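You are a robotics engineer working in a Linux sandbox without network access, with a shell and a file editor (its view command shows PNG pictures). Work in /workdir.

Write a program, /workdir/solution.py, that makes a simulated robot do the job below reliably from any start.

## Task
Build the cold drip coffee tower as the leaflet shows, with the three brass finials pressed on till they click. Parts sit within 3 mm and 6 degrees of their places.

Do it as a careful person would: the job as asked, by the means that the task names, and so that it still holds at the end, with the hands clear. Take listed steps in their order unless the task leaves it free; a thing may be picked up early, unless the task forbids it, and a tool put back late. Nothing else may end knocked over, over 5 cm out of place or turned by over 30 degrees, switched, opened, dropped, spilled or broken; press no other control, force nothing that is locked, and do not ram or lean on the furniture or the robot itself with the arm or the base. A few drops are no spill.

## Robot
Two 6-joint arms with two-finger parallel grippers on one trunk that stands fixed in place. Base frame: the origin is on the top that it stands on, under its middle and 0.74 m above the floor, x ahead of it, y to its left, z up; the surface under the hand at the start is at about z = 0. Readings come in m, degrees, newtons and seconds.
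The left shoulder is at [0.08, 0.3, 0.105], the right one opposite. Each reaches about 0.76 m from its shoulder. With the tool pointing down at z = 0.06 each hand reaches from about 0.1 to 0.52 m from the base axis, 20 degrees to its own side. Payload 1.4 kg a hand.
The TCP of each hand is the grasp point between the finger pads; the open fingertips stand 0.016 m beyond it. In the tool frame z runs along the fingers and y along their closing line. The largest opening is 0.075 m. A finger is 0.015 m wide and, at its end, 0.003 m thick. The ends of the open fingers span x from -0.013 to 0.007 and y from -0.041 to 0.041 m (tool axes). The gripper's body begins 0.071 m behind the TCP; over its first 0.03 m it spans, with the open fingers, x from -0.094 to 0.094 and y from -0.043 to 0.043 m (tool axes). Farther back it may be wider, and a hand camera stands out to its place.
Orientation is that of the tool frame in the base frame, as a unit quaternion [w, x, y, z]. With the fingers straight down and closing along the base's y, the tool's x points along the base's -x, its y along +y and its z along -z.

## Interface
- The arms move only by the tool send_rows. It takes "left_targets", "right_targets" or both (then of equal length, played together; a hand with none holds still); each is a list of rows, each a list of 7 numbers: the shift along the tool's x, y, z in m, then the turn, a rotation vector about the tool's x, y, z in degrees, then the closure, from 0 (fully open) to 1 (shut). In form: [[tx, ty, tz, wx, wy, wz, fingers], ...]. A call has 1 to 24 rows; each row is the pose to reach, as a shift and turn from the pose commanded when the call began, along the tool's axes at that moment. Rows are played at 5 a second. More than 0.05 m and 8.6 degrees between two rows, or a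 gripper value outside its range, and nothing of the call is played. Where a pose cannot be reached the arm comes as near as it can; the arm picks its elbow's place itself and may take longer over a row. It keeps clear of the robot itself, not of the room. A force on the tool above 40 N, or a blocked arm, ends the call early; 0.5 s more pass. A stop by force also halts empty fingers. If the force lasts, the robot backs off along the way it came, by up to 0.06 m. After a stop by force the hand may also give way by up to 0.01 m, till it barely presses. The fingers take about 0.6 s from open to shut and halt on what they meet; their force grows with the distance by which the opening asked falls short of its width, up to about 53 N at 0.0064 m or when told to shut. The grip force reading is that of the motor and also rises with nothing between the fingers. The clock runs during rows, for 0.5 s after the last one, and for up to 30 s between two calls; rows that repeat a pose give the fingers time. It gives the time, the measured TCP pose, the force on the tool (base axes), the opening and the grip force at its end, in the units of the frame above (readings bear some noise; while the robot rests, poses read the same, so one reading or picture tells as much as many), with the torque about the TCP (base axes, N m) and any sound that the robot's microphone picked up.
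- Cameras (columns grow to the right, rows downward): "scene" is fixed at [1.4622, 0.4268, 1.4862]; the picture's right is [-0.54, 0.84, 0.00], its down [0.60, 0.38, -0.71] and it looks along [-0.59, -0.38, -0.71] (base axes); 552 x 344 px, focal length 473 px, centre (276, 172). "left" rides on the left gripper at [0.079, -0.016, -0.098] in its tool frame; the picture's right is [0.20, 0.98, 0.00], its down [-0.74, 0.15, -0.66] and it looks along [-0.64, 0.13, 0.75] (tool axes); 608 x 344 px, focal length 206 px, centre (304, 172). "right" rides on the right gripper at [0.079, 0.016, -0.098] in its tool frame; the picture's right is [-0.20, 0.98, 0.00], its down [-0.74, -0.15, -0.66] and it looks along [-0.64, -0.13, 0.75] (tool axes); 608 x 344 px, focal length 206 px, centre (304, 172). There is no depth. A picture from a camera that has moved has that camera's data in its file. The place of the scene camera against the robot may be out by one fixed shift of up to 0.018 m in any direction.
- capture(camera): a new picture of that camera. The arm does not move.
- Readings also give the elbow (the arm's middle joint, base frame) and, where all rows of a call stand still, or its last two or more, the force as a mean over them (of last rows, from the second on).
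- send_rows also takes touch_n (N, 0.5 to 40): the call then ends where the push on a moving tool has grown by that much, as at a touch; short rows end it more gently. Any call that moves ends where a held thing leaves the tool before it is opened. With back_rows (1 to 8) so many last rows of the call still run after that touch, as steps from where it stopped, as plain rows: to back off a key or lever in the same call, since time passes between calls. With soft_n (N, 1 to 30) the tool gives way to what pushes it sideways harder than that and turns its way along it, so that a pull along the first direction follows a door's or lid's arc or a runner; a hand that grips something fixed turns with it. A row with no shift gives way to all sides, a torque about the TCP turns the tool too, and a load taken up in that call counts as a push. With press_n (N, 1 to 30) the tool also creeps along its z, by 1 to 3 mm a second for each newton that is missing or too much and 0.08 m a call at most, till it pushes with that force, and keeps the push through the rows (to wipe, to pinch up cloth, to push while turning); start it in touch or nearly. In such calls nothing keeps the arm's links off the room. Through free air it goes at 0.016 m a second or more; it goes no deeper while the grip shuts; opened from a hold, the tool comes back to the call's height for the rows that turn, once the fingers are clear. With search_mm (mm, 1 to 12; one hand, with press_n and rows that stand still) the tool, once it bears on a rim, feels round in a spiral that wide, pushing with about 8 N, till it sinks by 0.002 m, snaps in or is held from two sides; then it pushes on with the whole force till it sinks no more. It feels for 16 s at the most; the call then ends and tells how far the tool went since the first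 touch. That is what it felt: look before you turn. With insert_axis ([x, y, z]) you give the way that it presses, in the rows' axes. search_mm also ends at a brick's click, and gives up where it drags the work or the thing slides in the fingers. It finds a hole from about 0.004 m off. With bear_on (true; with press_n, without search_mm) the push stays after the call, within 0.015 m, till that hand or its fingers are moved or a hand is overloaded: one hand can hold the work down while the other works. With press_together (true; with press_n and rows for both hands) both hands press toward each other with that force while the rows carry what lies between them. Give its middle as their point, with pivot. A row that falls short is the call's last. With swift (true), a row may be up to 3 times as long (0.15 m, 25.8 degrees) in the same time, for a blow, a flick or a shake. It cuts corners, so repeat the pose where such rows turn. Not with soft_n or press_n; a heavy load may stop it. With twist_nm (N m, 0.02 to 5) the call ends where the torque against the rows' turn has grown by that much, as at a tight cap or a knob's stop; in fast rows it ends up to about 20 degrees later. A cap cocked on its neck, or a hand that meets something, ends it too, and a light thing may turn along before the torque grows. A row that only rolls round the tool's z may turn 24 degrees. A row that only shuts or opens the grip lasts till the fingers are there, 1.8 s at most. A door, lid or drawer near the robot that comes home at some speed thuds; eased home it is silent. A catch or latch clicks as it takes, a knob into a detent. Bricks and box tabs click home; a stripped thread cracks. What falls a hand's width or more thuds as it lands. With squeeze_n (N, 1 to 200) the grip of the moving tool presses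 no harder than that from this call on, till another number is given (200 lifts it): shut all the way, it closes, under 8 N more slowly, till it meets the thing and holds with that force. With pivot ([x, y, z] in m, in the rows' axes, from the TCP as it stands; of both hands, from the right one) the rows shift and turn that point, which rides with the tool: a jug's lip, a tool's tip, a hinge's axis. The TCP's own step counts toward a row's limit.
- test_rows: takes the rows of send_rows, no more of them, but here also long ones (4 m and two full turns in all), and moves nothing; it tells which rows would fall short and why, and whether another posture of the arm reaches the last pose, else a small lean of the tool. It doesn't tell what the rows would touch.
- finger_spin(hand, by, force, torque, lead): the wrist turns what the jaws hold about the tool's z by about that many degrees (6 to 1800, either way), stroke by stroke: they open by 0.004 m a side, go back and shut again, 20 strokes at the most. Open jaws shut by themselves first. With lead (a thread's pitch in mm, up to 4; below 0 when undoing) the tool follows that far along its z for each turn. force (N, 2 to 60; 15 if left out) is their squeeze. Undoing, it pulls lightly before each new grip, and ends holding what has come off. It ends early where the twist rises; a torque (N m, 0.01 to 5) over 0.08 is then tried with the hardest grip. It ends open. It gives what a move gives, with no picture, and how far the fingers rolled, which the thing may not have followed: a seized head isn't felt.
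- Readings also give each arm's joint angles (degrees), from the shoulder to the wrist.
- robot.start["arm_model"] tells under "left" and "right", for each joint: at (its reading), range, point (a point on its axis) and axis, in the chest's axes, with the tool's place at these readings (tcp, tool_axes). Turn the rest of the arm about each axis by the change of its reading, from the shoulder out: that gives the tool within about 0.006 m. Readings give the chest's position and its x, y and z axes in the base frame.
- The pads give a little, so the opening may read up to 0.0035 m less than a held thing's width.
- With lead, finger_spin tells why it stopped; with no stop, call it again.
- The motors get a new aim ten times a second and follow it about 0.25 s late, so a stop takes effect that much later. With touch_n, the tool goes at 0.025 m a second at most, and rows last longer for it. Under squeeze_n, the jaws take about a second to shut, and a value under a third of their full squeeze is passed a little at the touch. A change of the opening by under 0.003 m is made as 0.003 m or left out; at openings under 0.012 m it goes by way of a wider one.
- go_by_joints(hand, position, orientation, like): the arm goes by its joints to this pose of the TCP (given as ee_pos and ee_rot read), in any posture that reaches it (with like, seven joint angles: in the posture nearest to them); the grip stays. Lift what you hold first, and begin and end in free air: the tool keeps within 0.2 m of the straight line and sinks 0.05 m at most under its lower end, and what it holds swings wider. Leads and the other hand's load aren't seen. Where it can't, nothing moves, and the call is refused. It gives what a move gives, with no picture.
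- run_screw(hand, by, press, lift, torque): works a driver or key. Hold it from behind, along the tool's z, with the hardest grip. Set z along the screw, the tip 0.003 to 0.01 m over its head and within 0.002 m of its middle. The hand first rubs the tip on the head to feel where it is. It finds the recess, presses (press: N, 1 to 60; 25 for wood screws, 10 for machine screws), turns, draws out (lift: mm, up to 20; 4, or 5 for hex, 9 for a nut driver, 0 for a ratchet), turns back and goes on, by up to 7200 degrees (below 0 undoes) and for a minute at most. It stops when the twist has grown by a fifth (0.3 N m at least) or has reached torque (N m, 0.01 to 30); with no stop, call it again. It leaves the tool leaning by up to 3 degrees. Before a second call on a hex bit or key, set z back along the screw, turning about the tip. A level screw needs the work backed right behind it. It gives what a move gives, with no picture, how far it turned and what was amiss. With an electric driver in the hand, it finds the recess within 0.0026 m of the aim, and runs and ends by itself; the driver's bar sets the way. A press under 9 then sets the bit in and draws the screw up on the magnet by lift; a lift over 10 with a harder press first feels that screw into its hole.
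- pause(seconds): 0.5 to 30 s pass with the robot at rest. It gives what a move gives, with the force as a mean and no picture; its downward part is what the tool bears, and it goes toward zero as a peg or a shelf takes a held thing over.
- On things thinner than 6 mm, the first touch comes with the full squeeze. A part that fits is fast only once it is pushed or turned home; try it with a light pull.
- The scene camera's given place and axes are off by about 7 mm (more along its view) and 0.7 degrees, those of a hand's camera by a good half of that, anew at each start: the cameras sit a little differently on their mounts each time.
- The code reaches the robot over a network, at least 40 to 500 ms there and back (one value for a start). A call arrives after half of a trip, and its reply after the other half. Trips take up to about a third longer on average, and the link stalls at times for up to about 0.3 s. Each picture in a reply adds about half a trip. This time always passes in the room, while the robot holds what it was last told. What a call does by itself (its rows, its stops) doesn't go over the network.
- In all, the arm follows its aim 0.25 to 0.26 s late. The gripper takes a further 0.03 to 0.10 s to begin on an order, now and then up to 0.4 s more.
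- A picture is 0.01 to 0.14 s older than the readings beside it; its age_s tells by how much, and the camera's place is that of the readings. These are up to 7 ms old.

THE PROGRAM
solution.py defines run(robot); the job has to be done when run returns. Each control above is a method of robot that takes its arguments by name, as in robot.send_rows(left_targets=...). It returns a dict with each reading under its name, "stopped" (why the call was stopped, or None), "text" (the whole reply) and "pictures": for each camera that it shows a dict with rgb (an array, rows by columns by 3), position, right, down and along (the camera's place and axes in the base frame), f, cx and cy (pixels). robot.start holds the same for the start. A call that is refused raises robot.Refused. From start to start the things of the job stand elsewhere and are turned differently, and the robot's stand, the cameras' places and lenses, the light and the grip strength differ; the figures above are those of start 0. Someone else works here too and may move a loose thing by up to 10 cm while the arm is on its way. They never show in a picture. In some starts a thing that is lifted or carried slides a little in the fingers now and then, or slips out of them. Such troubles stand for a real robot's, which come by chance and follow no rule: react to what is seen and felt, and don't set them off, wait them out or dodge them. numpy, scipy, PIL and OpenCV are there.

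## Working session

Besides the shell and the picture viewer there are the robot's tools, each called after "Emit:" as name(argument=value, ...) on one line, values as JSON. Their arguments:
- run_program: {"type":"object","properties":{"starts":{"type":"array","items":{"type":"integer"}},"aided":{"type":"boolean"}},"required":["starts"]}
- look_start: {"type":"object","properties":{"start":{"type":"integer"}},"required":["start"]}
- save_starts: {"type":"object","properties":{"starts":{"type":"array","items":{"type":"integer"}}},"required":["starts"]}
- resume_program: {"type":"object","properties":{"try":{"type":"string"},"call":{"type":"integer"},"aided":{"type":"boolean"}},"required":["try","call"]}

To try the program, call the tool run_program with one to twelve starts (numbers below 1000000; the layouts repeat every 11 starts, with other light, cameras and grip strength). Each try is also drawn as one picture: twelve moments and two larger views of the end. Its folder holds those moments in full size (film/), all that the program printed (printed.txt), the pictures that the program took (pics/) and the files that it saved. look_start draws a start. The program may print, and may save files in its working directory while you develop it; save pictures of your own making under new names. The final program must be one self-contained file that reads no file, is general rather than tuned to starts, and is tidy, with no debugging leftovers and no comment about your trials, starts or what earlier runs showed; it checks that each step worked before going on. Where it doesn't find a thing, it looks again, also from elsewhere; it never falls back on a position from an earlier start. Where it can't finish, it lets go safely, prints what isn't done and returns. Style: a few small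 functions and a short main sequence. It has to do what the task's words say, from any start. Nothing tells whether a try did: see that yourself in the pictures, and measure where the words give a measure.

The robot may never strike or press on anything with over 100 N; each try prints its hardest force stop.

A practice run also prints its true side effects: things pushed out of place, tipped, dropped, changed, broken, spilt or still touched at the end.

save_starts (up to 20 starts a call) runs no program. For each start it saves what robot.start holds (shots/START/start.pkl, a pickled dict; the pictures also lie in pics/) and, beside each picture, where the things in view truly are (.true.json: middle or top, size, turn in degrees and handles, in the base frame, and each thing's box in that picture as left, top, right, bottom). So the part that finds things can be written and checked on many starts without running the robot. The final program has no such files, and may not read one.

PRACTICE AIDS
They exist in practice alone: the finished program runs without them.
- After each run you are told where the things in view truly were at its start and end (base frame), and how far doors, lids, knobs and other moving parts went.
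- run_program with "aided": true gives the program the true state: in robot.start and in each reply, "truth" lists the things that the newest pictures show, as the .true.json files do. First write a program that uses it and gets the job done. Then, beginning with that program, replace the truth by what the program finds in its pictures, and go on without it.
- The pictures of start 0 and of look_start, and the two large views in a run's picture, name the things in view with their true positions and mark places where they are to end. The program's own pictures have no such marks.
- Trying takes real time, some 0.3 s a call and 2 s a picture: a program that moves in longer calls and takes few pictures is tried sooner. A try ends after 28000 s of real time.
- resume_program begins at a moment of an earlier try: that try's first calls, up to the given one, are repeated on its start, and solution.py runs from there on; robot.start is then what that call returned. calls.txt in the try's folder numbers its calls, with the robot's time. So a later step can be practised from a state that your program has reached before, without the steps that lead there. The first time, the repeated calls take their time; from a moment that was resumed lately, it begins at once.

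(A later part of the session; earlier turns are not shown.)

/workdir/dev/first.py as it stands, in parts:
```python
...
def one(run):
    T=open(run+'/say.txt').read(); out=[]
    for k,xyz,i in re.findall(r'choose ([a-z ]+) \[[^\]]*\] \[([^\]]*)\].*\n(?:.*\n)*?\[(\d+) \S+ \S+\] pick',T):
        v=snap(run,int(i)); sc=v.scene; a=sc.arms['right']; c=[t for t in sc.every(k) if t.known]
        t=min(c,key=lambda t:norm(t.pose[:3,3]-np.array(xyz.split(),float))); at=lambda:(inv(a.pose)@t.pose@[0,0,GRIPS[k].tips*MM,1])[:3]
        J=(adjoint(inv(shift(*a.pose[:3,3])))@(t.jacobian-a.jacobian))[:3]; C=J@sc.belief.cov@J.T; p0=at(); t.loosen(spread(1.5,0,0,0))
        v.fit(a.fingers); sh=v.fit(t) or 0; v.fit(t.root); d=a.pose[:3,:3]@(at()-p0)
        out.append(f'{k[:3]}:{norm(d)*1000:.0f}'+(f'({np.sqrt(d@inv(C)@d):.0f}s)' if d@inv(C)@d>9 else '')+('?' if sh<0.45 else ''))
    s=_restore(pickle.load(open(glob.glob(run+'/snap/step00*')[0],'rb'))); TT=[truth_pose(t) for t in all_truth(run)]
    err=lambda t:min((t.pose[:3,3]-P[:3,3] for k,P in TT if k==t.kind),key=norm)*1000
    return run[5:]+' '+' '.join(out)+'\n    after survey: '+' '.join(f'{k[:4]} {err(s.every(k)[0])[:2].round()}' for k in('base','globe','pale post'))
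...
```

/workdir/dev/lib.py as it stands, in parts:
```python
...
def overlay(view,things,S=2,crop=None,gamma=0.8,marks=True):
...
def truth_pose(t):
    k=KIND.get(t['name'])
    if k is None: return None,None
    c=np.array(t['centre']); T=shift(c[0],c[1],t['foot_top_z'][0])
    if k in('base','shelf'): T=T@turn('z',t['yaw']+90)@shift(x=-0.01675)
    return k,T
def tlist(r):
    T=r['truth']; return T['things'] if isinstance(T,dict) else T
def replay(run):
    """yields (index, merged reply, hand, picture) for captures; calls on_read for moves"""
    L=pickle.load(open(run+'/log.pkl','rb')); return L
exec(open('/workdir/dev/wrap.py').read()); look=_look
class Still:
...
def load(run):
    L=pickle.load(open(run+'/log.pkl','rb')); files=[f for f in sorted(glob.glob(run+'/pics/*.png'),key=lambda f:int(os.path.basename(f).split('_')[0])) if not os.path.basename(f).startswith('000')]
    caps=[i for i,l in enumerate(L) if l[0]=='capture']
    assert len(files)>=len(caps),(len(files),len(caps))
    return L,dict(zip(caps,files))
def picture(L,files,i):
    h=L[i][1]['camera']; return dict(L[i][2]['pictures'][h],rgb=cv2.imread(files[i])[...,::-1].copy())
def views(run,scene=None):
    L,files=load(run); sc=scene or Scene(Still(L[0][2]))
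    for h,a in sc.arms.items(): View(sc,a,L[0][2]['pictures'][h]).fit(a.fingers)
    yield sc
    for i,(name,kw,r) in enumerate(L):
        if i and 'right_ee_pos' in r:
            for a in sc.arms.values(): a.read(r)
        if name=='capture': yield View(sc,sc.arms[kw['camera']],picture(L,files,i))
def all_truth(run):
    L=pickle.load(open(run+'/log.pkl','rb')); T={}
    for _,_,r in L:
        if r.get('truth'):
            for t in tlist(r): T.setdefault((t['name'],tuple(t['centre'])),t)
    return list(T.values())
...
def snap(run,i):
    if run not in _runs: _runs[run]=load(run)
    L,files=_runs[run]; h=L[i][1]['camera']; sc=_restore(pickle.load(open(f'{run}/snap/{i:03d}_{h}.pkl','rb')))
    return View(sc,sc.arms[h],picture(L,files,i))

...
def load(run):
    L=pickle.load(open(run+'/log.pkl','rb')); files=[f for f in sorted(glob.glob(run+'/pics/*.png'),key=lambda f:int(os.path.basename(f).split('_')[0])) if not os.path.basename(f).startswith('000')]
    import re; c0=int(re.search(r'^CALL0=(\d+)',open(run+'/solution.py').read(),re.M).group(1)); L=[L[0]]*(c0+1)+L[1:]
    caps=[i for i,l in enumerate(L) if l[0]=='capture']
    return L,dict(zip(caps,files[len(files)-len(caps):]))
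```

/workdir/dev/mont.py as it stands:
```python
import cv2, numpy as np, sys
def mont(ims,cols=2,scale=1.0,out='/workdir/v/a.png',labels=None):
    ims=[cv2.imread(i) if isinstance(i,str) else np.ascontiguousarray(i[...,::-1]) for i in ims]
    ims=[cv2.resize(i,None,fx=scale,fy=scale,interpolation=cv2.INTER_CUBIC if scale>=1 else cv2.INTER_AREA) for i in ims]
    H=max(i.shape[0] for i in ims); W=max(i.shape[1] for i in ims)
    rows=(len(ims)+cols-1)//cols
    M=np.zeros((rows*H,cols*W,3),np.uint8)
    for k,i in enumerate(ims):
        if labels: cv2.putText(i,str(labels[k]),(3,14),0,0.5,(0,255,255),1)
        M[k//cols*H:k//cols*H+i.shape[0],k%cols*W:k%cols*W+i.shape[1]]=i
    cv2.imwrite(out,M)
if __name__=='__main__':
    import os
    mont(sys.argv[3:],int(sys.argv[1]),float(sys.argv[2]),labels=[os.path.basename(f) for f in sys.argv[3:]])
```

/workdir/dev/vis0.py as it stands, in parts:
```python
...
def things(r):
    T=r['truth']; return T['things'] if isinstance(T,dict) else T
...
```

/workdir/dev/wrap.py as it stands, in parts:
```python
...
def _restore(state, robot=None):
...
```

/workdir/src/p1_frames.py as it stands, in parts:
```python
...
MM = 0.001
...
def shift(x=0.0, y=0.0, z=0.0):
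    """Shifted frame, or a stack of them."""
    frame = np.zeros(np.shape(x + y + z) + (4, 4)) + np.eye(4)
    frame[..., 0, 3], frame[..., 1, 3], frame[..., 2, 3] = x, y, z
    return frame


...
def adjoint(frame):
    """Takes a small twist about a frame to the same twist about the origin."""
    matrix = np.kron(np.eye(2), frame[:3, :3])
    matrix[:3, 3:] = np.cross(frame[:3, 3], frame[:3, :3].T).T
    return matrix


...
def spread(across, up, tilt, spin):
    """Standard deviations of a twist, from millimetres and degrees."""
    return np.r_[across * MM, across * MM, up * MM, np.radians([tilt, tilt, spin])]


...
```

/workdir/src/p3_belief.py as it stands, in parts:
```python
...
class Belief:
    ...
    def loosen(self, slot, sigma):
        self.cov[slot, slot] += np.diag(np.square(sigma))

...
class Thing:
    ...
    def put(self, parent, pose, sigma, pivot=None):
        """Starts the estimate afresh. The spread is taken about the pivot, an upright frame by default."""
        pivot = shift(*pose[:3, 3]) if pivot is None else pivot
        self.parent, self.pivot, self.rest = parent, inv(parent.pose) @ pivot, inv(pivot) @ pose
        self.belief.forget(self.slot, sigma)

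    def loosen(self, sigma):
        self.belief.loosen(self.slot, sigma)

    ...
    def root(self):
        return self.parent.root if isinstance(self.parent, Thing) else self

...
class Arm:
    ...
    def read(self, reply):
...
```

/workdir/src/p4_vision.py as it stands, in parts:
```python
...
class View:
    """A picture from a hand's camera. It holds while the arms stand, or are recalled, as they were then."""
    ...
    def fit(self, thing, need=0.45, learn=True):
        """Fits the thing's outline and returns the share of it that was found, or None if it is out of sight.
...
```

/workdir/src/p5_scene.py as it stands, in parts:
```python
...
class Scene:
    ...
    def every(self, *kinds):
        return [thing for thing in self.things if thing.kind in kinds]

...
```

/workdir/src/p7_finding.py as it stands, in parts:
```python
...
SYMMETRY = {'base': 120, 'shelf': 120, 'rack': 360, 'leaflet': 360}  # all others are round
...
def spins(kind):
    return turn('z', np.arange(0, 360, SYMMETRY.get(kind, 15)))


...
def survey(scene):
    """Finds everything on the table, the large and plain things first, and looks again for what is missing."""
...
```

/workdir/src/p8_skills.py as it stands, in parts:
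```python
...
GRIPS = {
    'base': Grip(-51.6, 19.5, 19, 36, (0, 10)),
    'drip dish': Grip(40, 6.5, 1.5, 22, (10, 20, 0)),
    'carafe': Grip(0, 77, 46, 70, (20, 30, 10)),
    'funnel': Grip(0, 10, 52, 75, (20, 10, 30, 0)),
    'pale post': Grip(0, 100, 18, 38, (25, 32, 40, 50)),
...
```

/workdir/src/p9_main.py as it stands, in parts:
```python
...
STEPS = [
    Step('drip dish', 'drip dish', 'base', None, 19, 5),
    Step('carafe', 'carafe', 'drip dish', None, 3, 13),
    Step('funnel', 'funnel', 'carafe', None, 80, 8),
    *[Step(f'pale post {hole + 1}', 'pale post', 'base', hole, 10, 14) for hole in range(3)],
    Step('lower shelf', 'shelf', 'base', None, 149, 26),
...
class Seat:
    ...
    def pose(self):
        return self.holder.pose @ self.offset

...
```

```bash
cd /workdir; cat dev/meas.py dev/kreg.py dev/dry.py dev/fake.py
```

```text
"""camera poses measured against the true places of things -> /tmp/meas/RUN.pkl"""
exec(open('/workdir/dev/lib.py').read())
def one(run):
    L,files=load(run); out=[]; last={}
    for i in sorted(files):
        h=L[i][1]['camera']
        if h=='scene' or not os.path.exists(f'{run}/snap/{i:03d}_{h}.pkl'): continue
        sc=_restore(pickle.load(open(f'{run}/snap/{i:03d}_{h}.pkl','rb'))); arm=sc.arms[h]
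        if h in last and abs(last[h]-arm.joints).max()<6: continue
        if sum(t.known for t in sc.things)<5:
            s0=_restore(pickle.load(open(glob.glob(f'{run}/snap/step00_*.pkl')[0],'rb')))
            for k,a in s0.arms.items(): a.read(sc.arms[k].reply)
            sc=s0; arm=sc.arms[h]
        v=View(sc,arm,picture(L,files,i)); b=sc.belief; pairs=[]
        T=[truth_pose(t) for t in tlist(L[i][2])]
        for t in sc.things:
            if t.known and t is not sc.arms['right'].load and lean(t.pose)<5:
                c=[P for k,P in T if k==t.kind and norm(P[:3,3]-t.pose[:3,3])<0.022]
                if len(c)==1: pairs.append((t,c[0]))
        if len(pairs)<2: continue
        cam=arm.camera.pose; w=np.array([norm(t.middle-cam[:3,3])**-3 for t,P in pairs])
        G=shift(*np.average([P[:3,3]-t.pose[:3,3] for t,P in pairs],0,w)); poses={t:t.pose for t in sc.things if t.known}
        b.cov[:]=0
        for t,P in poses.items(): t.put(b,P,np.zeros(6))
        for t,P in pairs: t.put(b,inv(G)@P,spread(0.5,0.4,0.5*('post' in t.kind or t.kind=='needle')+0.1,0.4))
        sig=spread(6,6,1.5,1.5); arm.camera.put(b,cam,sig); n=0
        pairs.sort(key=lambda p:-len(v.contour(p[0])[0])); cov0=b.cov.copy(); mean0=b.mean.copy()
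        sh=[v.fit(t,need=0.6) or 0 for t,P in pairs[:8]]
        if sum(s>=0.6 for s in sh)<2 or sum(s>=0.6 for s in sh)<0.6*sum(s>0 for s in sh): continue
        s=arm.camera.slot; info=inv(b.cov[s,s])-np.diag(sig**-2.); eta=inv(b.cov[s,s])@b.mean[s]
        out.append(dict(i=i,hand=h,joints=arm.joints,cmd=arm.command,way=arm.way,cam0=G@cam,info=info,eta=eta,cam=G@arm.camera.pose,load=getattr(sc.arms[h].load,'kind',None),sh=sh,opening=arm.opening)); last[h]=arm.joints
    start={h:np.array(L[0][2][h+'_joint angles'])[[0,1,3,4,5,6]] for h in MIRROR}
    pickle.dump((start,out),open('/tmp/meas/'+run[5:]+'.pkl','wb')); return run,len(out),sum(o['hand']=='right' for o in out)
if __name__=='__main__':
    import multiprocessing as mp; os.makedirs('/tmp/meas',exist_ok=True)
    with mp.Pool(2) as p:
        for r in p.imap(one,sorted(r for a in sys.argv[1:] for r in glob.glob('runs/'+a+'*'))): print(r,flush=True)
"""regression of arm error models on the measured camera poses"""
exec(open('/workdir/dev/lib.py').read())
from scipy.optimize import least_squares
D={f[10:-4]:pickle.load(open(f,'rb')) for f in sorted(glob.glob('/tmp/meas/*.pkl'))}
def terms(hand,q):
    load=gravity_torques(hand,q); return np.hstack([np.diag(t) for t in (np.ones(6),load,np.tanh(load/0.1))])
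def tool(model,hand,q,p):
    e,S=p[:18],shift(0.005,0,-0.002)@turn('y',-0.6)@from_twist(p[18:24])
    if model=='old': qq=q+Arm.OFFSET+terms(hand,q)@e; F=[S@f for f in forward(hand,qq)]; return F
    if model=='exact':
        qm=inverse(hand,S@forward(hand,q)[6]); qm=np.where(np.isnan(qm),q,qm); return forward(hand,qm+Arm.OFFSET+terms(hand,qm)@e)
SIG=np.r_[Arm.FIXED+1e-5,spread(20,12,0.6,0)+1e-7,spread(3.5,3.5,0.4,0.4)]
def fit(model,run,hand,play=Arm.PLAY):
    start,out=D[run]; obs=[o for o in out if o['hand']==hand]; M=MIRROR[hand]@Arm.MOUNT@np.diag([MIRROR[hand][1,1],1,1,1]); p=np.zeros(30)
    def pred(p,q):
        F=tool(model,hand,q,p); return F[6]@M@from_twist(p[24:30]),F
    def tw(C,o):
        A=shift(*o['cam0'][:3,3]); return to_twist(inv(A)@C@inv(o['cam0'])@A)
    use=np.ones(len(obs))
    for it in range(4):
        H=np.diag(SIG**-2.); g=-p/SIG**2; R=[]
        f0=lambda p:(tool(model,hand,start[hand],p)[6]-forward(hand,start[hand])[6])[:3,3]
        J=np.array([(f0(p+np.eye(30)[k]*1e-4)-f0(p))/1e-4 for k in range(30)]).T; H+=J.T@J/0.002**2; g-=J.T@f0(p)/0.002**2
        for n,o in enumerate(obs):
            C,F=pred(p,o['joints']); x=tw(C,o)
            if it<2: o['J']=np.array([(tw(pred(p+np.eye(30)[k]*1e-4,o['joints'])[0],o)-x)/1e-4 for k in range(30)]).T
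            J=o['J']; K=np.radians(adjoint(shift(*-o['cam0'][:3,3]))@joint_twists(hand,F))
            I=o['info']+np.diag(spread(100,100,20,20)**-2.); z=np.linalg.solve(I,o['eta']); V=inv(I)*2+K@np.diag(play**2)@K.T; W=inv(V); r=z-x; chi=r@W@r
            w=1/(1+chi/12)*1.3 if it else 1; H+=w*J.T@W@J; g+=w*J.T@W@r
            R.append((chi,np.diag(play**2)@K.T@W@r,o,r,np.diag(play**2)@K.T@W@K@np.diag(play**2)))
        p=p+np.linalg.solve(H,g)
    return p,R
def job(a):
    p,R=fit(*a); return a,p,R
if __name__=='__main__':
    import multiprocessing as mp
    res={}
    with mp.Pool(2) as P:
        for a,p,R in P.imap(job,[(m,r,'right') for r in D for m in sys.argv[1:]]):
            chi=np.array([r[0] for r in R]); res[a]=p,R
            print(a[0],a[1],'chi mean %.1f med %.1f 90%% %.1f'%(np.minimum(chi,40).mean(),np.median(chi),np.percentile(chi,90)),'off',p[:6].round(1),'sag',p[7:12].round(1),'bl',p[13:18].round(1),'S',(p[18:23]*1000).round())
    pickle.dump(res,open('/tmp/kreg.pkl','wb'))
"""dry run of the planning with a perfect robot: [FALL=1] python3 dev/dry.py layouts..."""
exec(open('/workdir/dev/lib.py').read())
def send(scene,arm,commands,**o):
    arm.command=np.array(commands[-1]); assert np.isfinite(arm.command).all()
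    w=GRIPS[CUR[0]].width*MM if arm.hand=='right' else 0
    arm.read({arm.hand+'_joint angles':np.insert(arm.command,2,0),arm.hand+'_opening':max(w,(1-arm.closure)*0.075),'right_ft_force':0})
    scene.clicks+=1
    return {'text':'click','right_ft_force':0,'stopped':None}
def observe(scene,arm,things): return np.ones(len(things))
CUR=['base']; LOG=[]
def say(*a):
    if a[0]=='choose': LOG.append('t%d %.2f/%.2f'%tuple(a[2]))
    if a[0]=='pressing': LOG.append('P t%d F%.0f e%.2f'%tuple(a[1]))
    if a[0]=='drag': LOG.append(f'drag {a[1]:.2f} {norm(a[3][:3])*1000:.0f}mm')
    if a[0]=='TROUBLE': LOG.append(f'!{a[2]}')
    if a[0]=='free place': LOG.append(f'free {a[1]} {a[2]:.2f}')
    if a[0]=='dragged': CUR[0]='drip dish'
_drag=drag
def drag(*a): CUR[0]='base'; _drag(*a)
class R: Refused=KeyError
def test(s):
    global print,RANDOM
    sc=restored(pickle.load(open(f'/tmp/fnd/{s}.pkl','rb')),R); out=[]; print=lambda *a:None; RANDOM=np.random.default_rng(s+int(os.environ.get('SEED',0)))
    for a in sc.arms.values(): a.command=a.joints; a.closure=0.84*(a.hand=='left'); a.way=np.zeros(6)
    t0=time.time()
    for step in STEPS:
        CUR[0]=step.kind; LOG.clear(); t1=time.time(); tag=''
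        if os.environ.get('FALL') and step.kind in ('carafe','pale post','coffee cylinder','dark post','finial','globe','needle') and step.name[-1] not in '2':
            p=[t for t in sc.every(step.kind) if not t.built][0]; rest=min(rests(p.kind),key=lambda r:abs(lean(r)-90))
            while True:
                P=shift(*RANDOM.uniform((0.1,-0.7),(0.5,0.1)))@turn('z',RANDOM.uniform(0,360))@rest
                if sc.gap(p,P)>0.005: break
            p.put(sc.belief,P,spread(1,0,0,1)); p.hints=[P]; tag=f'FALLEN {p.middle[:2].round(2)}'
        ok=persist(sc,step.name,4,build,step)
        if ok and step.kind=='finial': persist(sc,step.name,1,press_home,[t for t in sc.things if t.built==step.name][0])
        if tag or not os.environ.get('FALL') or not ok: out.append(f'{step.name:16s} {time.time()-t1:3.0f}s {tag} '+' '.join(dict.fromkeys(LOG))+('' if ok else ' FAIL'))
        if not ok:
            if not tag: break
            seat=seat_for(sc,step); p.put(seat.holder,seat.pose,spread(1,1,1,1)); p.built=step.name; sc.arms['right'].load=None
    return f'== {s} {time.time()-t0:.0f}s\n'+('\n' if os.environ.get('FALL') else ' | ').join(' '.join(o.split()) for o in out)
if __name__=='__main__':
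    import multiprocessing as mp
    with mp.Pool(2) as p:
        for r in p.imap(test,[int(a) for a in sys.argv[1:]]): print(r,flush=True)
"""kinematic dry run of solution.py without vision"""
import sys,pickle,numpy as np,os,time
os.chdir('/tmp'); t=time.time(); exec(open('/workdir/solution.py').read()); print('load',time.time()-t)
class Fake:
    Refused=Exception
    def __init__(s,n):
        s.start=pickle.load(open(f'/workdir/shots/{n}/start.pkl','rb')); s.r=dict(s.start); s.T={h:forward(h,np.array(s.r[h+'_joint angles'])[[0,1,3,4,5,6]])[6] for h in MIRROR}
    def send_rows(s,**kw):
        for h in MIRROR:
            if h+'_targets' in kw:
                rows=np.array(kw[h+'_targets']); F=[np.eye(4)]+[from_twist(np.r_[r[:3],np.radians(r[3:6])]) for r in rows]
                for a,b in zip(F,F[1:]):
                    w=to_twist(inv(a)@b); assert norm(w[:3])<=0.05 and norm(w[3:])<=np.radians(8.6),w
                s.T[h]=s.T[h]@F[-1]; q=inverse(h,s.T[h]); s.r[h+'_joint angles']=np.insert(q,2,0); s.r[h+'_opening']=0.075*(1-rows[-1,6])
        return dict(s.r,stopped=None,pictures={})
    def capture(s,camera): return {'pictures':s.start['pictures']}
if __name__=='__main__': DEV['snap']=False; run(Fake(int(sys.argv[1])))
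```

```bash
cd /workdir; export OMP_NUM_THREADS=1 OPENBLAS_NUM_THREADS=1; cat > dev/shadow.py <<'EOF'
"""replays survey and later looks with the present code (+patch): python3 dev/shadow.py runs patch.. ; FULL=1 goes on after the survey"""
exec(open('/workdir/dev/lib.py').read())
import re
def say(*a): pass
def set_jaws(*a): pass
def one(a):
    global sweep
    run,patch=a
    if patch!='-': exec(open(patch).read(),globals())
    L,files=load(run); sc=Scene(Still(L[0][2])); f0=glob.glob(run+'/snap/step00*')[0]; end=int(f0.split('_')[-1][:-4]); at=[0]
    def sweep(scene,slope):
        out=[]; seen_left=False
        for i in range(at[0]+1,end):
            name,kw,r=L[i]
            if name=='capture' and kw['camera']=='right' and seen_left: break
            at[0]=i
            if 'right_ee_pos' in r:
                for a in sc.arms.values(): a.read(r)
            if name=='capture': out.append(View(sc,sc.arms[kw['camera']],picture(L,files,i))); seen_left|=kw['camera']=='left'
        return out
    for h,a in sc.arms.items(): View(sc,a,L[0][2]["pictures"][h]).fit(a.fingers)
    survey(sc)
    TT=[truth_pose(t) for _,_,r in L[:end] if r.get('truth') for t in tlist(r)]
    err=lambda t:min((t.pose[:3,3]-P[:3,3] for k,P in TT if k==t.kind),key=norm,default=np.full(3,np.nan))*1000
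    E={t.kind:err(t) for t in sc.things if t.known and t.kind not in('rack','leaflet','lid','finial','needle')}
    R=sc.arms['right']; txt=' '.join(f'{k[:4]} {E[k][:2].round()}' for k in('base','globe','pale post') if k in E)+f' S {(sc.belief.mean[R.stand][:5]*1000).round()} off {sc.belief.mean[R.errors][:6].round(1)}'
    inn=[]
    if os.environ.get('FULL'):
        T=open(run+'/say.txt').read(); stop=re.search(r'\[(\d+) \S+ \S+\] (STOPPED|TEXT heard: thud)',T); stop=int(stop.group(1)) if stop else 10**6
        picks={int(i):(k,np.array(xyz.split(),float)) for k,xyz,i in re.findall(r'choose ([a-z ]+) \[[^\]]*\] \[([^\]]*)\].*\n(?:.*\n)*?\[(\d+) \S+ \S+\] pick',T)}
        old=_restore(pickle.load(open(f0,'rb'))); mine={}
        for n,t in enumerate(old.things): mine[n]=min((u for u in sc.every(t.kind) if u not in mine.values()),key=lambda u:norm(u.pose[:3,3]-t.pose[:3,3]) if u.known else 9)
        last={}
        for i in range(end,min(len(L),stop)):
            name,kw,r=L[i]
            if 'right_ee_pos' in r:
                for a in sc.arms.values(): a.read(r)
            if name!='capture' or kw['camera']=='scene': continue
            h=kw['camera']; arm=sc.arms[h]
            if i not in picks and h in last and abs(last[h]-arm.joints).max()<4: continue
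            last[h]=arm.joints; new=_restore(pickle.load(open(f'{run}/snap/{i:03d}_{h}.pkl','rb'))); R.load=None
            for n,t in sorted(enumerate(new.things),key=lambda p:[s.name for s in STEPS].index(p[1].built) if p[1].built not in(None,'base') else -1):
                u,o=mine[n],old.things[n]
                if t.parent is None: u.parent=None; continue
                if t is new.arms['right'].load: R.load=u
                if o.parent is None or abs(t.pivot-o.pivot).max()>1e-9:
                    if isinstance(t.parent,Belief): u.put(sc.belief,R.pose@inv(new.arms['right'].pose)@t.pose,spread(5,0,0,4)); u.rest=u.rest; P=u.pose; u.put(sc.belief,shift(*P[:2,3],t.pose[2,3])@np.r_[np.c_[t.pose[:3,:3],[0,0,0]],[[0,0,0,1]]],spread(5,0,0,4))
                    else:
                        par=R.fingers if t.parent.kind=='fingers' else mine[new.things.index(t.parent)]
                        rel=inv(t.parent.pose)@t.pose; G=par.pose
                        if par.kind in SYMMETRY: G=min(G@spins(par.kind),key=lambda g:norm(g[:3,:3]-t.parent.pose[:3,:3]))
                        u.put(par,G@rel,spread(1.5,1.5,1.5,1) if par is R.fingers else spread(1.2,0.5,0.5,1))
            old=new; v=View(sc,arm,picture(L,files,i))
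            for e in dict.fromkeys([arm,R]): v.fit(e.fingers)
            if i in picks:
                k,xyz=picks[i]; t=min((t for t in sc.every(k) if t.known),key=lambda t:norm(t.pose[:3,3]-xyz)); pos=lambda:(inv(R.pose)@t.pose@[0,0,GRIPS[k].tips*MM,1])[:3]
                J=(adjoint(inv(shift(*(t.pose@[0,0,GRIPS[k].tips*MM,1])[:3])))@(t.jacobian-R.jacobian))[:3]; C=J@sc.belief.cov@J.T; p0=pos(); keep=sc.belief.mean.copy(),sc.belief.cov.copy()
                t.root.loosen(spread(5,2,0,1)); sh=[v.fit(x) or 0 for x in dict.fromkeys([t.root,t])]; d=R.pose[:3,:3]@(pos()-p0); sc.belief.mean,sc.belief.cov=keep
                if min(sh)>0.45: inn.append((k,norm(d)*1000,np.sqrt(d@inv(C+np.eye(3)*1e-6)@d),np.sqrt(np.trace(C))*1000))
                t.loosen(spread(1.5 if t.root is t else 0.7,0,0,0)); v.fit(t.root); v.fit(t)
            for t in sc.things:
                if t.known and (t is R.load or norm(t.pose[:3,3]-R.pose[:3,3])<0.22) and not(i in picks and t.kind==picks[i][0]): v.fit(t,need=0.6)
        txt+=f'\n      end S {(sc.belief.mean[R.stand][:5]*1000).round()} '+' '.join(f'{k[:3]}:{d:.0f}'+(f'({s:.0f}s)' if s>3 else '') for k,d,s,_ in inn)
    return run[5:]+' '+txt,E,inn
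if __name__=='__main__':
    import multiprocessing as mp
    runs=[r for a in sys.argv[1].split(',') for r in sorted(glob.glob("runs/"+a+"*")) if os.path.exists(r+"/log.pkl")]
    for patch in sys.argv[2:] or ['-']:
        print('==',patch); A=[]; I=[]; t0=time.time()
        with mp.Pool(2,maxtasksperchild=1) as p:
            for txt,E,inn in p.imap(one,[(r,patch) for r in runs]):
                if not os.environ.get('QUIET'): print(txt,flush=True)
                A.append(E); I+=inn
        rms=lambda k:np.sqrt(np.nanmean([norm(E[k][:2]-np.nanmean([e[:2] for e in E.values()],0))**2 for E in A if k in E]))
        print(f'{time.time()-t0:.0f}s rms about the common shift',' '.join(f'{k[:4]} {rms(k):.1f}' for k in A[0]),'post mean',np.nanmean([E['pale post'][:2] for E in A if 'pale post' in E],0).round(1))
        if I: X=np.array([i[1:] for i in I]); print(len(X),'first looks: rms %.1f 90%% %.1f max %.1f; sigmas rms %.1f 90%% %.1f max %.1f; sd %.1f'%(np.sqrt((X[:,0]**2).mean()),np.percentile(X[:,0],90),X[:,0].max(),np.sqrt((X[:,1]**2).mean()),np.percentile(X[:,1],90),X[:,1].max(),X[:,2].mean()))
EOF
mkdir -p /tmp/p; cat > /tmp/p/noleaf.py <<'EOF'
_fit=View.fit
def _f(self,thing,need=0.45,learn=True):
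    if thing.kind=='leaflet' and self.arm is not self.scene.mast:
        m,c=self.belief.mean.copy(),self.belief.cov.copy(); s=_fit(self,thing,need,learn); m[thing.slot]=self.belief.mean[thing.slot]; self.belief.mean,self.belief.cov=m,c; return s
    return _fit(self,thing,need,learn)
View.fit=_f
EOF
time python3 dev/shadow.py 024 - /tmp/p/noleaf.py
```

```text
== -
024_start13 base [2. 4.] glob [-2. -1.] pale [ 3. -6.] S [-5.  3. -3.  2. -7.] off [ 0.1 -0.  -0.9 -2.3  0.2 -1.6]
024_start23 base [ 7. -2.] glob [ 1. -4.] pale [ 14. -11.] S [28. -3.  6. 12. 11.] off [ 0.3 -0.9  0.4  3.5 -0.4  0.1]
024_start25 base [ 4. -1.] glob [ 1. -1.] pale [12. -6.] S [-19.  -2.   7. -14.  15.] off [-0.1 -0.6  0.6 -7.6  0.4  2.9]
024_start26 base [ 1. -3.] glob [-6. -4.] pale [ 7. -9.] S [10. -3. -1. -3. -5.] off [ 0.  -0.   0.1 -0.7 -0.2  1.1]
024_start27 base [ 4. -0.] glob [-0. -3.] pale [ 7. -4.] S [14.  0. -1.  2.  1.] off [-0.  -0.4 -0.3  0.7  0.7  3.1]
024_start28 base [ 1. -3.] glob [ 0. -5.] pale [ 2. -8.] S [ 4. -4. -2. -4. -7.] off [-0.2  0.1  0.  -1.6 -0.7  3.6]
024_start29 base [ 2. -5.] glob [-0. -5.] pale [ 9. -8.] S [  5.  -2.  -5.  -6. -18.] off [ 0.3  0.6 -0.2 -1.4  1.3  0.5]
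024_start30 base [ 2. -2.] glob [-1. -4.] pale [ 4. -2.] S [ 6. -1. -3. -4. -2.] off [-0.2  0.3 -0.5 -0.7 -0.5  0.7]
129s rms about the common shift base 2.2 shel 2.4 drip 3.6 funn 2.6 filt 1.5 spre 1.7 cara 2.3 coff 2.9 glob 3.9 dark 6.9 pale 7.1 post mean [ 7.3 -6.8]
== /tmp/p/noleaf.py
024_start13 base [1. 4.] glob [-2. -1.] pale [ 3. -5.] S [ -3.   4.  -4.   3. -15.] off [ 0.   0.3 -0.9 -1.8  0.2 -1.5]
024_start23 base [8. 0.] glob [ 2. -2.] pale [17. -9.] S [30. -2.  3. 10.  8.] off [ 0.2 -1.   0.6  3.6 -0.6 -0.2]
024_start25 base [ 3. -1.] glob [-1. -1.] pale [15. -6.] S [-18.  -3.  -0. -10.  -0.] off [-0.  -0.5  0.5 -7.   0.2  2.7]
024_start26 base [-1. -3.] glob [-6. -5.] pale [ 5. -9.] S [ 9. -2. -6. -2. -6.] off [-0.1  0.1 -0.1  0.5 -0.   1.1]
024_start27 base [ 4. -1.] glob [ 1. -4.] pale [ 8. -5.] S [14. -0. -2.  1. -6.] off [-0.1 -0.2 -0.1  0.7  0.7  3.1]
024_start28 base [ 3. -3.] glob [ 0. -4.] pale [ 5. -2.] S [ 6. -3. -2.  1.  7.] off [-0.4 -1.4 -0.2 -0.5 -0.9  3. ]
024_start29 base [ 2. -3.] glob [ 1. -4.] pale [ 9. -6.] S [  5.   0.  -6.  -6. -21.] off [ 0.3  0.6 -0.2 -1.6  1.3  0.6]
024_start30 base [ 2. -3.] glob [-2. -6.] pale [ 3. -3.] S [ 6. -2. -8. -2. -2.] off [-0.2  0.2 -0.5 -0.1 -0.3  0.8]
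134s rms about the common shift base 2.0 shel 2.5 drip 3.8 funn 2.7 filt 1.8 spre 1.6 cara 2.2 coff 3.1 glob 4.2 dark 7.3 pale 7.5 post mean [ 8.1 -5.6]
real	4m23.921s
user	8m4.636s
sys	0m8.179s
```

```bash
cd /workdir; export OMP_NUM_THREADS=1 OPENBLAS_NUM_THREADS=1; cat > /tmp/q1.py <<'EOF'
exec(open('/workdir/dev/lib.py').read())
for run in sorted(glob.glob('runs/024*')):
    TT=[truth_pose(t) for t in all_truth(run)]; print(run)
    for st in ('00','03','04','06','10','13'):
        s=_restore(pickle.load(open(glob.glob(run+f'/snap/step{st}*')[0],'rb'))); rack=s.every('rack')[0]
        err=lambda t:min((t.pose[:3,3]-P[:3,3] for k,P in TT if k==t.kind),key=norm)*1000
        print('  ',st,rack.pose[:2,3].round(3),round(np.degrees(np.arctan2(rack.pose[1,0],rack.pose[0,0]))),' '.join(str(err(t)[:2].round().astype(int)) for t in s.every('pale post','dark post') if t.parent is rack),'|',err(s.every('base')[0])[:2].round())
EOF
python3 /tmp/q1.py
```

```text
runs/024_start13
   00 [ 0.169 -0.689] 15 [ 2 -7] [ 1 -6] [ 1 -7] [ 1 -6] [ 2 -6] [ 1 -6] | [2. 5.]
   03 [ 0.167 -0.692] 15 [  0 -10] [ 0 -9] [  0 -10] [  0 -10] [  1 -10] [  0 -10] | [-2.  0.]
   04 [ 0.168 -0.681] 15 [-2  1] [-1 -1] [0 0] [-1  0] [-2  1] | [-2. -1.]
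   06 [ 0.168 -0.68 ] 15 [-2  2] [-2  2] [-1  2] | [-2. -2.]
   10 [ 0.168 -0.68 ] 15 [-3  2] [-2  2] [-2  2] | [-1. -2.]
   13 [ 0.168 -0.68 ] 15  | [-1. -2.]
runs/024_start23
   00 [ 0.19  -0.688] 9 [15 -9] [15 -9] [14 -9] [12 -3] [ 15 -10] [ 14 -10] | [ 5. -2.]
   03 [ 0.188 -0.688] 9 [12 -9] [13 -9] [12 -9] [11 -2] [ 13 -10] [ 12 -10] | [2. 0.]
   04 [ 0.185 -0.678] 9 [10  1] [7 0] [7 1] [6 0] [6 1] | [ 3. -0.]
   06 [ 0.182 -0.676] 9 [2 2] [3 2] [2 2] | [ 3. -0.]
   10 [ 0.181 -0.677] 9 [1 1] [1 1] [1 0] | [ 2. -2.]
   13 [ 0.182 -0.673] 13  | [ 2. -2.]
runs/024_start25
   00 [ 0.294 -0.667] -4 [12 -7] [12 -8] [11 -8] [12 -8] [11 -9] [12 -8] | [ 2. -1.]
   03 [ 0.294 -0.664] -4 [12 -4] [12 -5] [11 -6] [12 -5] [11 -6] [12 -6] | [1. 1.]
   04 [ 0.29  -0.657] -4 [8 2] [5 2] [4 2] [5 2] [3 2] | [1. 1.]
   06 [ 0.29  -0.657] -4 [4 2] [4 2] [3 2] | [1. 0.]
   10 [ 0.289 -0.658] -4 [4 1] [4 1] [2 1] | [ 2. -1.]
   13 [ 0.288 -0.658] -4  | [ 1. -1.]
runs/024_start26
   00 [ 0.18  -0.708] 6 [  6 -10] [  6 -10] [  6 -10] [  5 -10] [  6 -10] [  6 -10] | [ 1. -3.]
   03 [ 0.183 -0.709] 6 [ 10 -11] [  9 -10] [  9 -10] [  8 -11] [  9 -10] [  9 -10] | [-1. -2.]
   04 [ 0.183 -0.7  ] 6 [10 -2] [ 6 -3] [ 7 -2] [ 4 -2] [ 5 -2] | [ 0. -2.]
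   06 [ 0.184 -0.7  ] 6 [ 7 -3] [ 7 -3] [ 6 -2] | [ 1. -2.]
   10 [ 0.183 -0.7  ] 6 [ 5 -3] [ 5 -3] [ 4 -1] | [ 1. -3.]
   13 [ 0.182 -0.7  ] 6  | [ 1. -3.]
runs/024_start27
   00 [ 0.099 -0.653] 2 [ 7 -4] [ 7 -4] [ 7 -4] [ 6 -3] [ 7 -4] [ 7 -4] | [2. 0.]
   03 [ 0.101 -0.654] 2 [ 9 -5] [ 9 -5] [ 9 -5] [ 8 -4] [ 9 -5] [ 9 -5] | [2. 1.]
   04 [ 0.102 -0.649] 2 [10  0] [7 0] [7 1] [6 1] [6 2] | [3. 0.]
   06 [ 0.101 -0.646] 2 [5 3] [4 3] [4 3] | [ 2. -0.]
   10 [ 0.1   -0.647] 2 [4 2] [4 2] [3 3] | [ 2. -0.]
   13 [ 0.1   -0.647] 2  | [ 2. -1.]
runs/024_start28
   00 [ 0.2   -0.658] 2 [ 4 -5] [ 4 -6] [ 4 -6] [ 4 -5] [ 4 -6] [ 4 -6] | [ 2. -3.]
   03 [ 0.201 -0.659] 2 [ 5 -6] [ 5 -6] [ 5 -6] [ 5 -6] [ 5 -6] [ 5 -6] | [ 1. -2.]
   04 [ 0.202 -0.654] 2 [ 4 -1] [ 3 -2] [ 4 -2] [ 3 -2] [ 2 -1] | [ 1. -2.]
   06 [ 0.202 -0.653] 2 [4 0] [3 0] [3 0] | [ 1. -3.]
   10 [ 0.202 -0.653] 2 [2 0] [2 0] [2 0] | [ 1. -3.]
   13 [ 0.203 -0.654] 2  | [ 1. -3.]
runs/024_start29
   00 [ 0.273 -0.665] 29 [ 6 -7] [ 7 -8] [ 7 -8] [ 7 -7] [ 8 -7] [ 8 -8] | [-1. -0.]
   03 [ 0.274 -0.663] 30 [ 7 -5] [ 8 -5] [ 8 -5] [ 8 -4] [ 9 -5] [ 9 -5] | [ 1. -2.]
   04 [ 0.272 -0.655] 30 [4 3] [4 0] [3 2] [4 2] [3 2] | [ 1. -2.]
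   06 [ 0.271 -0.654] 30 [0 1] [2 1] [0 2] | [ 2. -2.]
   10 [ 0.271 -0.655] 30 [0 1] [2 1] [0 1] | [ 2. -3.]
   13 [ 0.27  -0.655] 30  | [ 2. -3.]
runs/024_start30
   00 [ 0.275 -0.671] -12 [ 3 -1] [ 3 -3] [ 3 -2] [ 3 -2] [ 4 -2] [ 4 -1] | [-0. -1.]
   03 [ 0.276 -0.671] -12 [ 4 -2] [ 4 -3] [ 4 -3] [ 4 -3] [ 5 -2] [ 5 -2] | [0. 0.]
   04 [ 0.278 -0.669] -12 [6 0] [ 3 -1] [4 0] [3 0] [3 2] | [ 1. -0.]
   06 [ 0.278 -0.669] -12 [3 1] [3 0] [2 1] | [1. 0.]
   10 [ 0.277 -0.669] -12 [2 0] [2 0] [1 1] | [ 1. -1.]
   13 [ 0.276 -0.669] -12  | [ 1. -1.]
```

```bash
cd /workdir; export OMP_NUM_THREADS=1 OPENBLAS_NUM_THREADS=1; cat > /tmp/p/tilt.py <<'EOF'
_spread=spread
def spread(*a): return _spread(20,12,1.0,0) if a==(20,12,0.6,0) else _spread(*a)
EOF
cat > /tmp/p/noise.py <<'EOF'
_vinit=View.__init__
def _vi(self,scene,arm,picture):
    _vinit(self,scene,arm,picture)
    if scene.safe_height<0.2 and abs(getattr(arm,'seen',arm.joints)-arm.joints).max()>15:
        scene.belief.loosen(slice(arm.errors.start,arm.errors.start+18),0.1*arm.FIXED); scene.belief.loosen(arm.stand,0.1*spread(10,6,0.6,0.3)); arm.camera.loosen(0.05*spread(3.5,3.5,0.4,0.4))
    if arm is not scene.mast: arm.seen=arm.joints
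View.__init__=_vi
EOF
(FULL=1 python3 dev/shadow.py 024 - /tmp/p/tilt.py /tmp/p/noise.py > /tmp/sh1.txt 2>&1 &) ; sleep 2; sed -n 206,236p runs/024_start27/say.txt | cut -c1-170; sed -n 268,284p runs/024_start23/say.txt | cut -c1-200
```

```text
[592 953s 792r] STEP finial 2
[594 961s 796r] choose finial [55.      1.0448  0.973 ] [ 0.1209 -0.6961  0.0216] 0
[598 971s 801r] pick [0.95 1.  ] [ 0.8  1.4 43.1  1.   7.4 -1.5]
[600 973s 802r] pick [0.81 0.89] [-0.4 -2.7 17.6  5.4 12.9 -1. ]
[602 976s 804r] closed 0.0204 [-0.6  0.3 -1.1  2.8  1.1  0.4]
[604 978s 806r] lifted 0.0204 [0.73] [ -1.2  -0.6   0.1 -16.4 -20.   -0.4]
[610 996s 820r] hover [0.71 0.75 0.72 0.35] [ 7.1 -3.4 24.2] 13.0 sd [2.6 1.2 0.7] lag [-0.7 -0.1 -0.1 -0.4 -0.9 -0.3]
[614 1006s 829r] hover2 [0.71 0.78 0.86 0.  ] [ 8.  -4.5 24.1] 13.8 sd [2.5 1.1 0.6] lag [-0.7 -0.1 -0.1 -0.4 -0.9 -0.3]
[619 1011s 835r] near [0.52 0.62 0.97 0.25] [ 1.  -3.4 13.2] 1.5 sd [2.4 1.  0.7] lag [-0.8 -0.2  0.1 -0.7 -0.9 -0.1]
[624 1014s 839r] near [0.63 0.56 0.97 0.3 ] [ 1.9 -4.2 11.8] 0.2 sd [2.5 1.  0.7] lag [-0.4  0.1 -0.4 -0.  -0.4 -0.1]
[628 1017s 842r] near [0.54 0.8  0.95 0.25] [ 2.3 -1.9 12.7] 6.6 sd [2.7 1.1 0.8] lag [-0.5 -0.3  0.1 -0.7 -0.7 -0.1]
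[631 1020s 847r] down [0.67 0.81 0.94 0.25] [ 2.  -1.6 10.6] 2.9 sd [2.5 1.  0.7] lag [-0.2  0.2  0.3  1.4  0.1 -0.4]
[641 1036s 862r] near [0.68 0.76 0.73 0.47] [-3.5  6.4 11.2] 4.8 sd [0.8 0.7 0.2] lag [-0.8  0.1 -0.4 -0.3 -0.8 -0.2]
[646 1039s 866r] near [0.95 0.63 0.69 0.4 ] [ 0.1 -1.  15. ] 2.3 sd [2.  0.7 0.3] lag [-0.5 -0.1 -0.  -0.6 -0.5 -0.3]
[649 1042s 871r] down [0.78 0.62 0.66 0.52] [ 5.  -3.9  8.4] 1.2 sd [0.6 0.5 0.2] lag [-0.3  0.1  0.6  1.   0.1 -0.2]
[657 1048s 879r] near [0.94 0.71 0.73 0.43] [ 0.1  0.4 13.3] 0.3 sd [1.9 0.9 0.2] lag [-0.8  0.1 -0.7  0.2 -0.9 -0.4]
[662 1052s 883r] near [0.9  0.78 0.63 0.37] [ 1.9  1.6 13.3] 0.3 sd [2.3 1.1 0.2] lag [-0.4 -0.1 -0.3 -0.5 -0.2 -0.2]
[665 1054s 885r] near [0.88 0.86 0.65 0.26] [ 1.2 -0.1 13.5] 0.4 sd [2.3 1.1 0.2] lag [-0.7 -0.3 -0.1 -0.5 -0.6 -0.4]
[668 1057s 890r] down [0.33 0.67 0.69 0.67] [-3.6  4.4  1.7] 0.6 sd [0.8 0.7 0.5] lag [-0.5 -0.4  0.3 -0.9 -0.6 -0.5]
[672 1061s 894r] after [0.84 0.57 0.72 0.45] [-3.4  4.  -0.3] 0.7 sd [0.4 0.3 0.2] lag [-0.7  0.4 -0.7  0.9 -0.8 -0.6]
[672 1061s 894r] pressing [75.     47.2957  0.3598]
[675 1066s 897r] pick [0.68 0.  ] [  2.7   1.9  40.7  13.5 -16.7  15.2]
[679 1071s 903r] pick [0.36 0.  ] [ -2.8   1.8   8.5  25.2  14.3 -12.3]
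[681 1074s 905r] closed 0.0194 [-0.4 -0.1 -0.9  6.3 -3.8 -2.5]
[682 1075s 908r] press 5 [1.2, 0.1, 5.3] [ 307.5 -222.7  295. ] [  1.6 -46.4 120.8  39.5  60.8 -12.6] [-0.2  0.6  1.2  5.4  0.6 -0.1]
[683 1077s 911r] press 10 [-0.3, 2.6, 8.1] [ 306.9 -223.3  292.9] [  1.8 -45.4 122.6  45.7  61.8 -12.5] [-0.   1.7  2.8 11.3  1.4  0.2]
[684 1078s 914r] press 14 [0.8, 0.0, 14.9] [ 305.2 -222.   291.7] [  1.8 -44.9 124.   50.6  62.7 -12.8] [-0.6  2.5  4.  16.   1.7 -0.5]
[685 1079s 916r] press 17 [0.3, 0.7, 15.4] [ 305.4 -222.5  288.3] [  2.4 -44.7 125.1  54.5  63.7 -12.2] [-0.2  2.7  4.7 19.8  2.1 -0.1]
[686 1080s 918r] press 20 [0.5, 0.3, 20.8] [ 305.1 -221.6  286.8] [  2.6 -44.2 126.4  58.1  64.8 -12.1] [-0.8  3.2  5.9 23.3  2.1 -0.6]
[687 1082s 921r] STOPPED stopped in row 3 (right hand): the arm was blocked (hand on something outside); the commanded pose is now the measured one
[687 1082s 921r] TROUBLE finial 2 stopped in row 3 (right hand): the arm was blocked (hand on something outside); the commanded pose is now the measured one
[756 1223s 972r] STEP needle
[758 1232s 975r] choose needle [80.      1.1894  0.4783] [ 0.1065 -0.6877  0.0042] 2
[762 1241s 979r] pick [0.24 0.  ] [-0.2 -1.8 34.4  0.4  5.6  5.2]
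[762 1241s 979r] TROUBLE needle the needle is not where it was
[774 1262s 991r] find rack:0.97@0.178,-0.673,0.000 L0 rack:0.96@0.178,-0.673,0.000 L0 rack:0.86@0.178,-0.674,0.002 L0* rack:0.86@0.178,-0.674,0.002 L0* rack:0.22@0.165,-0.631,0.000 L0 rack:0.21@0.245,
[775 1267s 993r] choose needle [80.      1.1879  0.4809] [ 0.1049 -0.686   0.0042] 2
[779 1275s 996r] pick [0.42 0.  ] [ 11.   -3.6  33.  -10.5 -39.2  -7. ]
[779 1275s 996r] TROUBLE needle the needle is not where it was
[792 1296s 1009r] find rack:0.93@0.177,-0.674,0.000 L0 rack:0.93@0.176,-0.674,0.000 L0 rack:0.93@0.176,-0.675,0.000 L0 rack:0.86@0.179,-0.674,0.003 L1* rack:0.86@0.178,-0.674,0.003 L1* rack:0.86@0.178
[793 1301s 1011r] choose needle [80.      1.1888  0.4766] [ 0.1028 -0.6876  0.0042] 2
[797 1309s 1014r] pick [0.43 0.  ] [  9.5  -2.3  35.2  -0.5 -36.5  -7.7]
[799 1310s 1015r] pick [0.64 0.  ] [-15.1 -16.3  12.4   1.1 -13.5  23.6]
[803 1316s 1016r] closed 0.0187 [-2.6 -0.1 -1.2 -1.7  4.1  8. ]
[804 1318s 1018r] STOPPED stopped in row 9 (right hand): the arm was blocked; the commanded pose is now the measured one
[804 1318s 1018r] TROUBLE needle stopped in row 9 (right hand): the arm was blocked; the commanded pose is now the measured one
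[805 1321s 1019r] STOPPED stopped in row 9 (right hand): the arm was blocked; the commanded pose is now the measured one
[812 1340s 1040r] hover [0.   0.59 0.05 0.83] [ -4.4  19.  108.5] 13.6 sd [1.3 1.7 0.8] lag [-6.1  1.2 -6.7  0.1 -6.9 -1.2]
```

```bash
cd /workdir; export OMP_NUM_THREADS=1 OPENBLAS_NUM_THREADS=1; cat > /tmp/q2.py <<'EOF'
exec(open('/workdir/dev/lib.py').read())
import re
ims=[];lab=[]
for run in ['runs/024_start23','runs/024_start26','runs/024_start28','runs/024_start13']:
    T=open(run+'/say.txt').read().split('STEP needle')[1]
    for i in [int(i) for i in re.findall(r'\[(\d+) \S+ \S+\] pick',T)][:1]+[int(i) for i in re.findall(r'\[(\d+) \S+ \S+\] pick',T)][-1:]:
        v=snap(run,i); t=v.scene.every('needle')[0]
        ims.append(overlay(v,[t],1,None,0.7)); lab.append(f'{run[-2:]} {i}')
mont(ims,2,1,labels=lab)
EOF
python3 /tmp/q2.py
```

```text
(no output)
```

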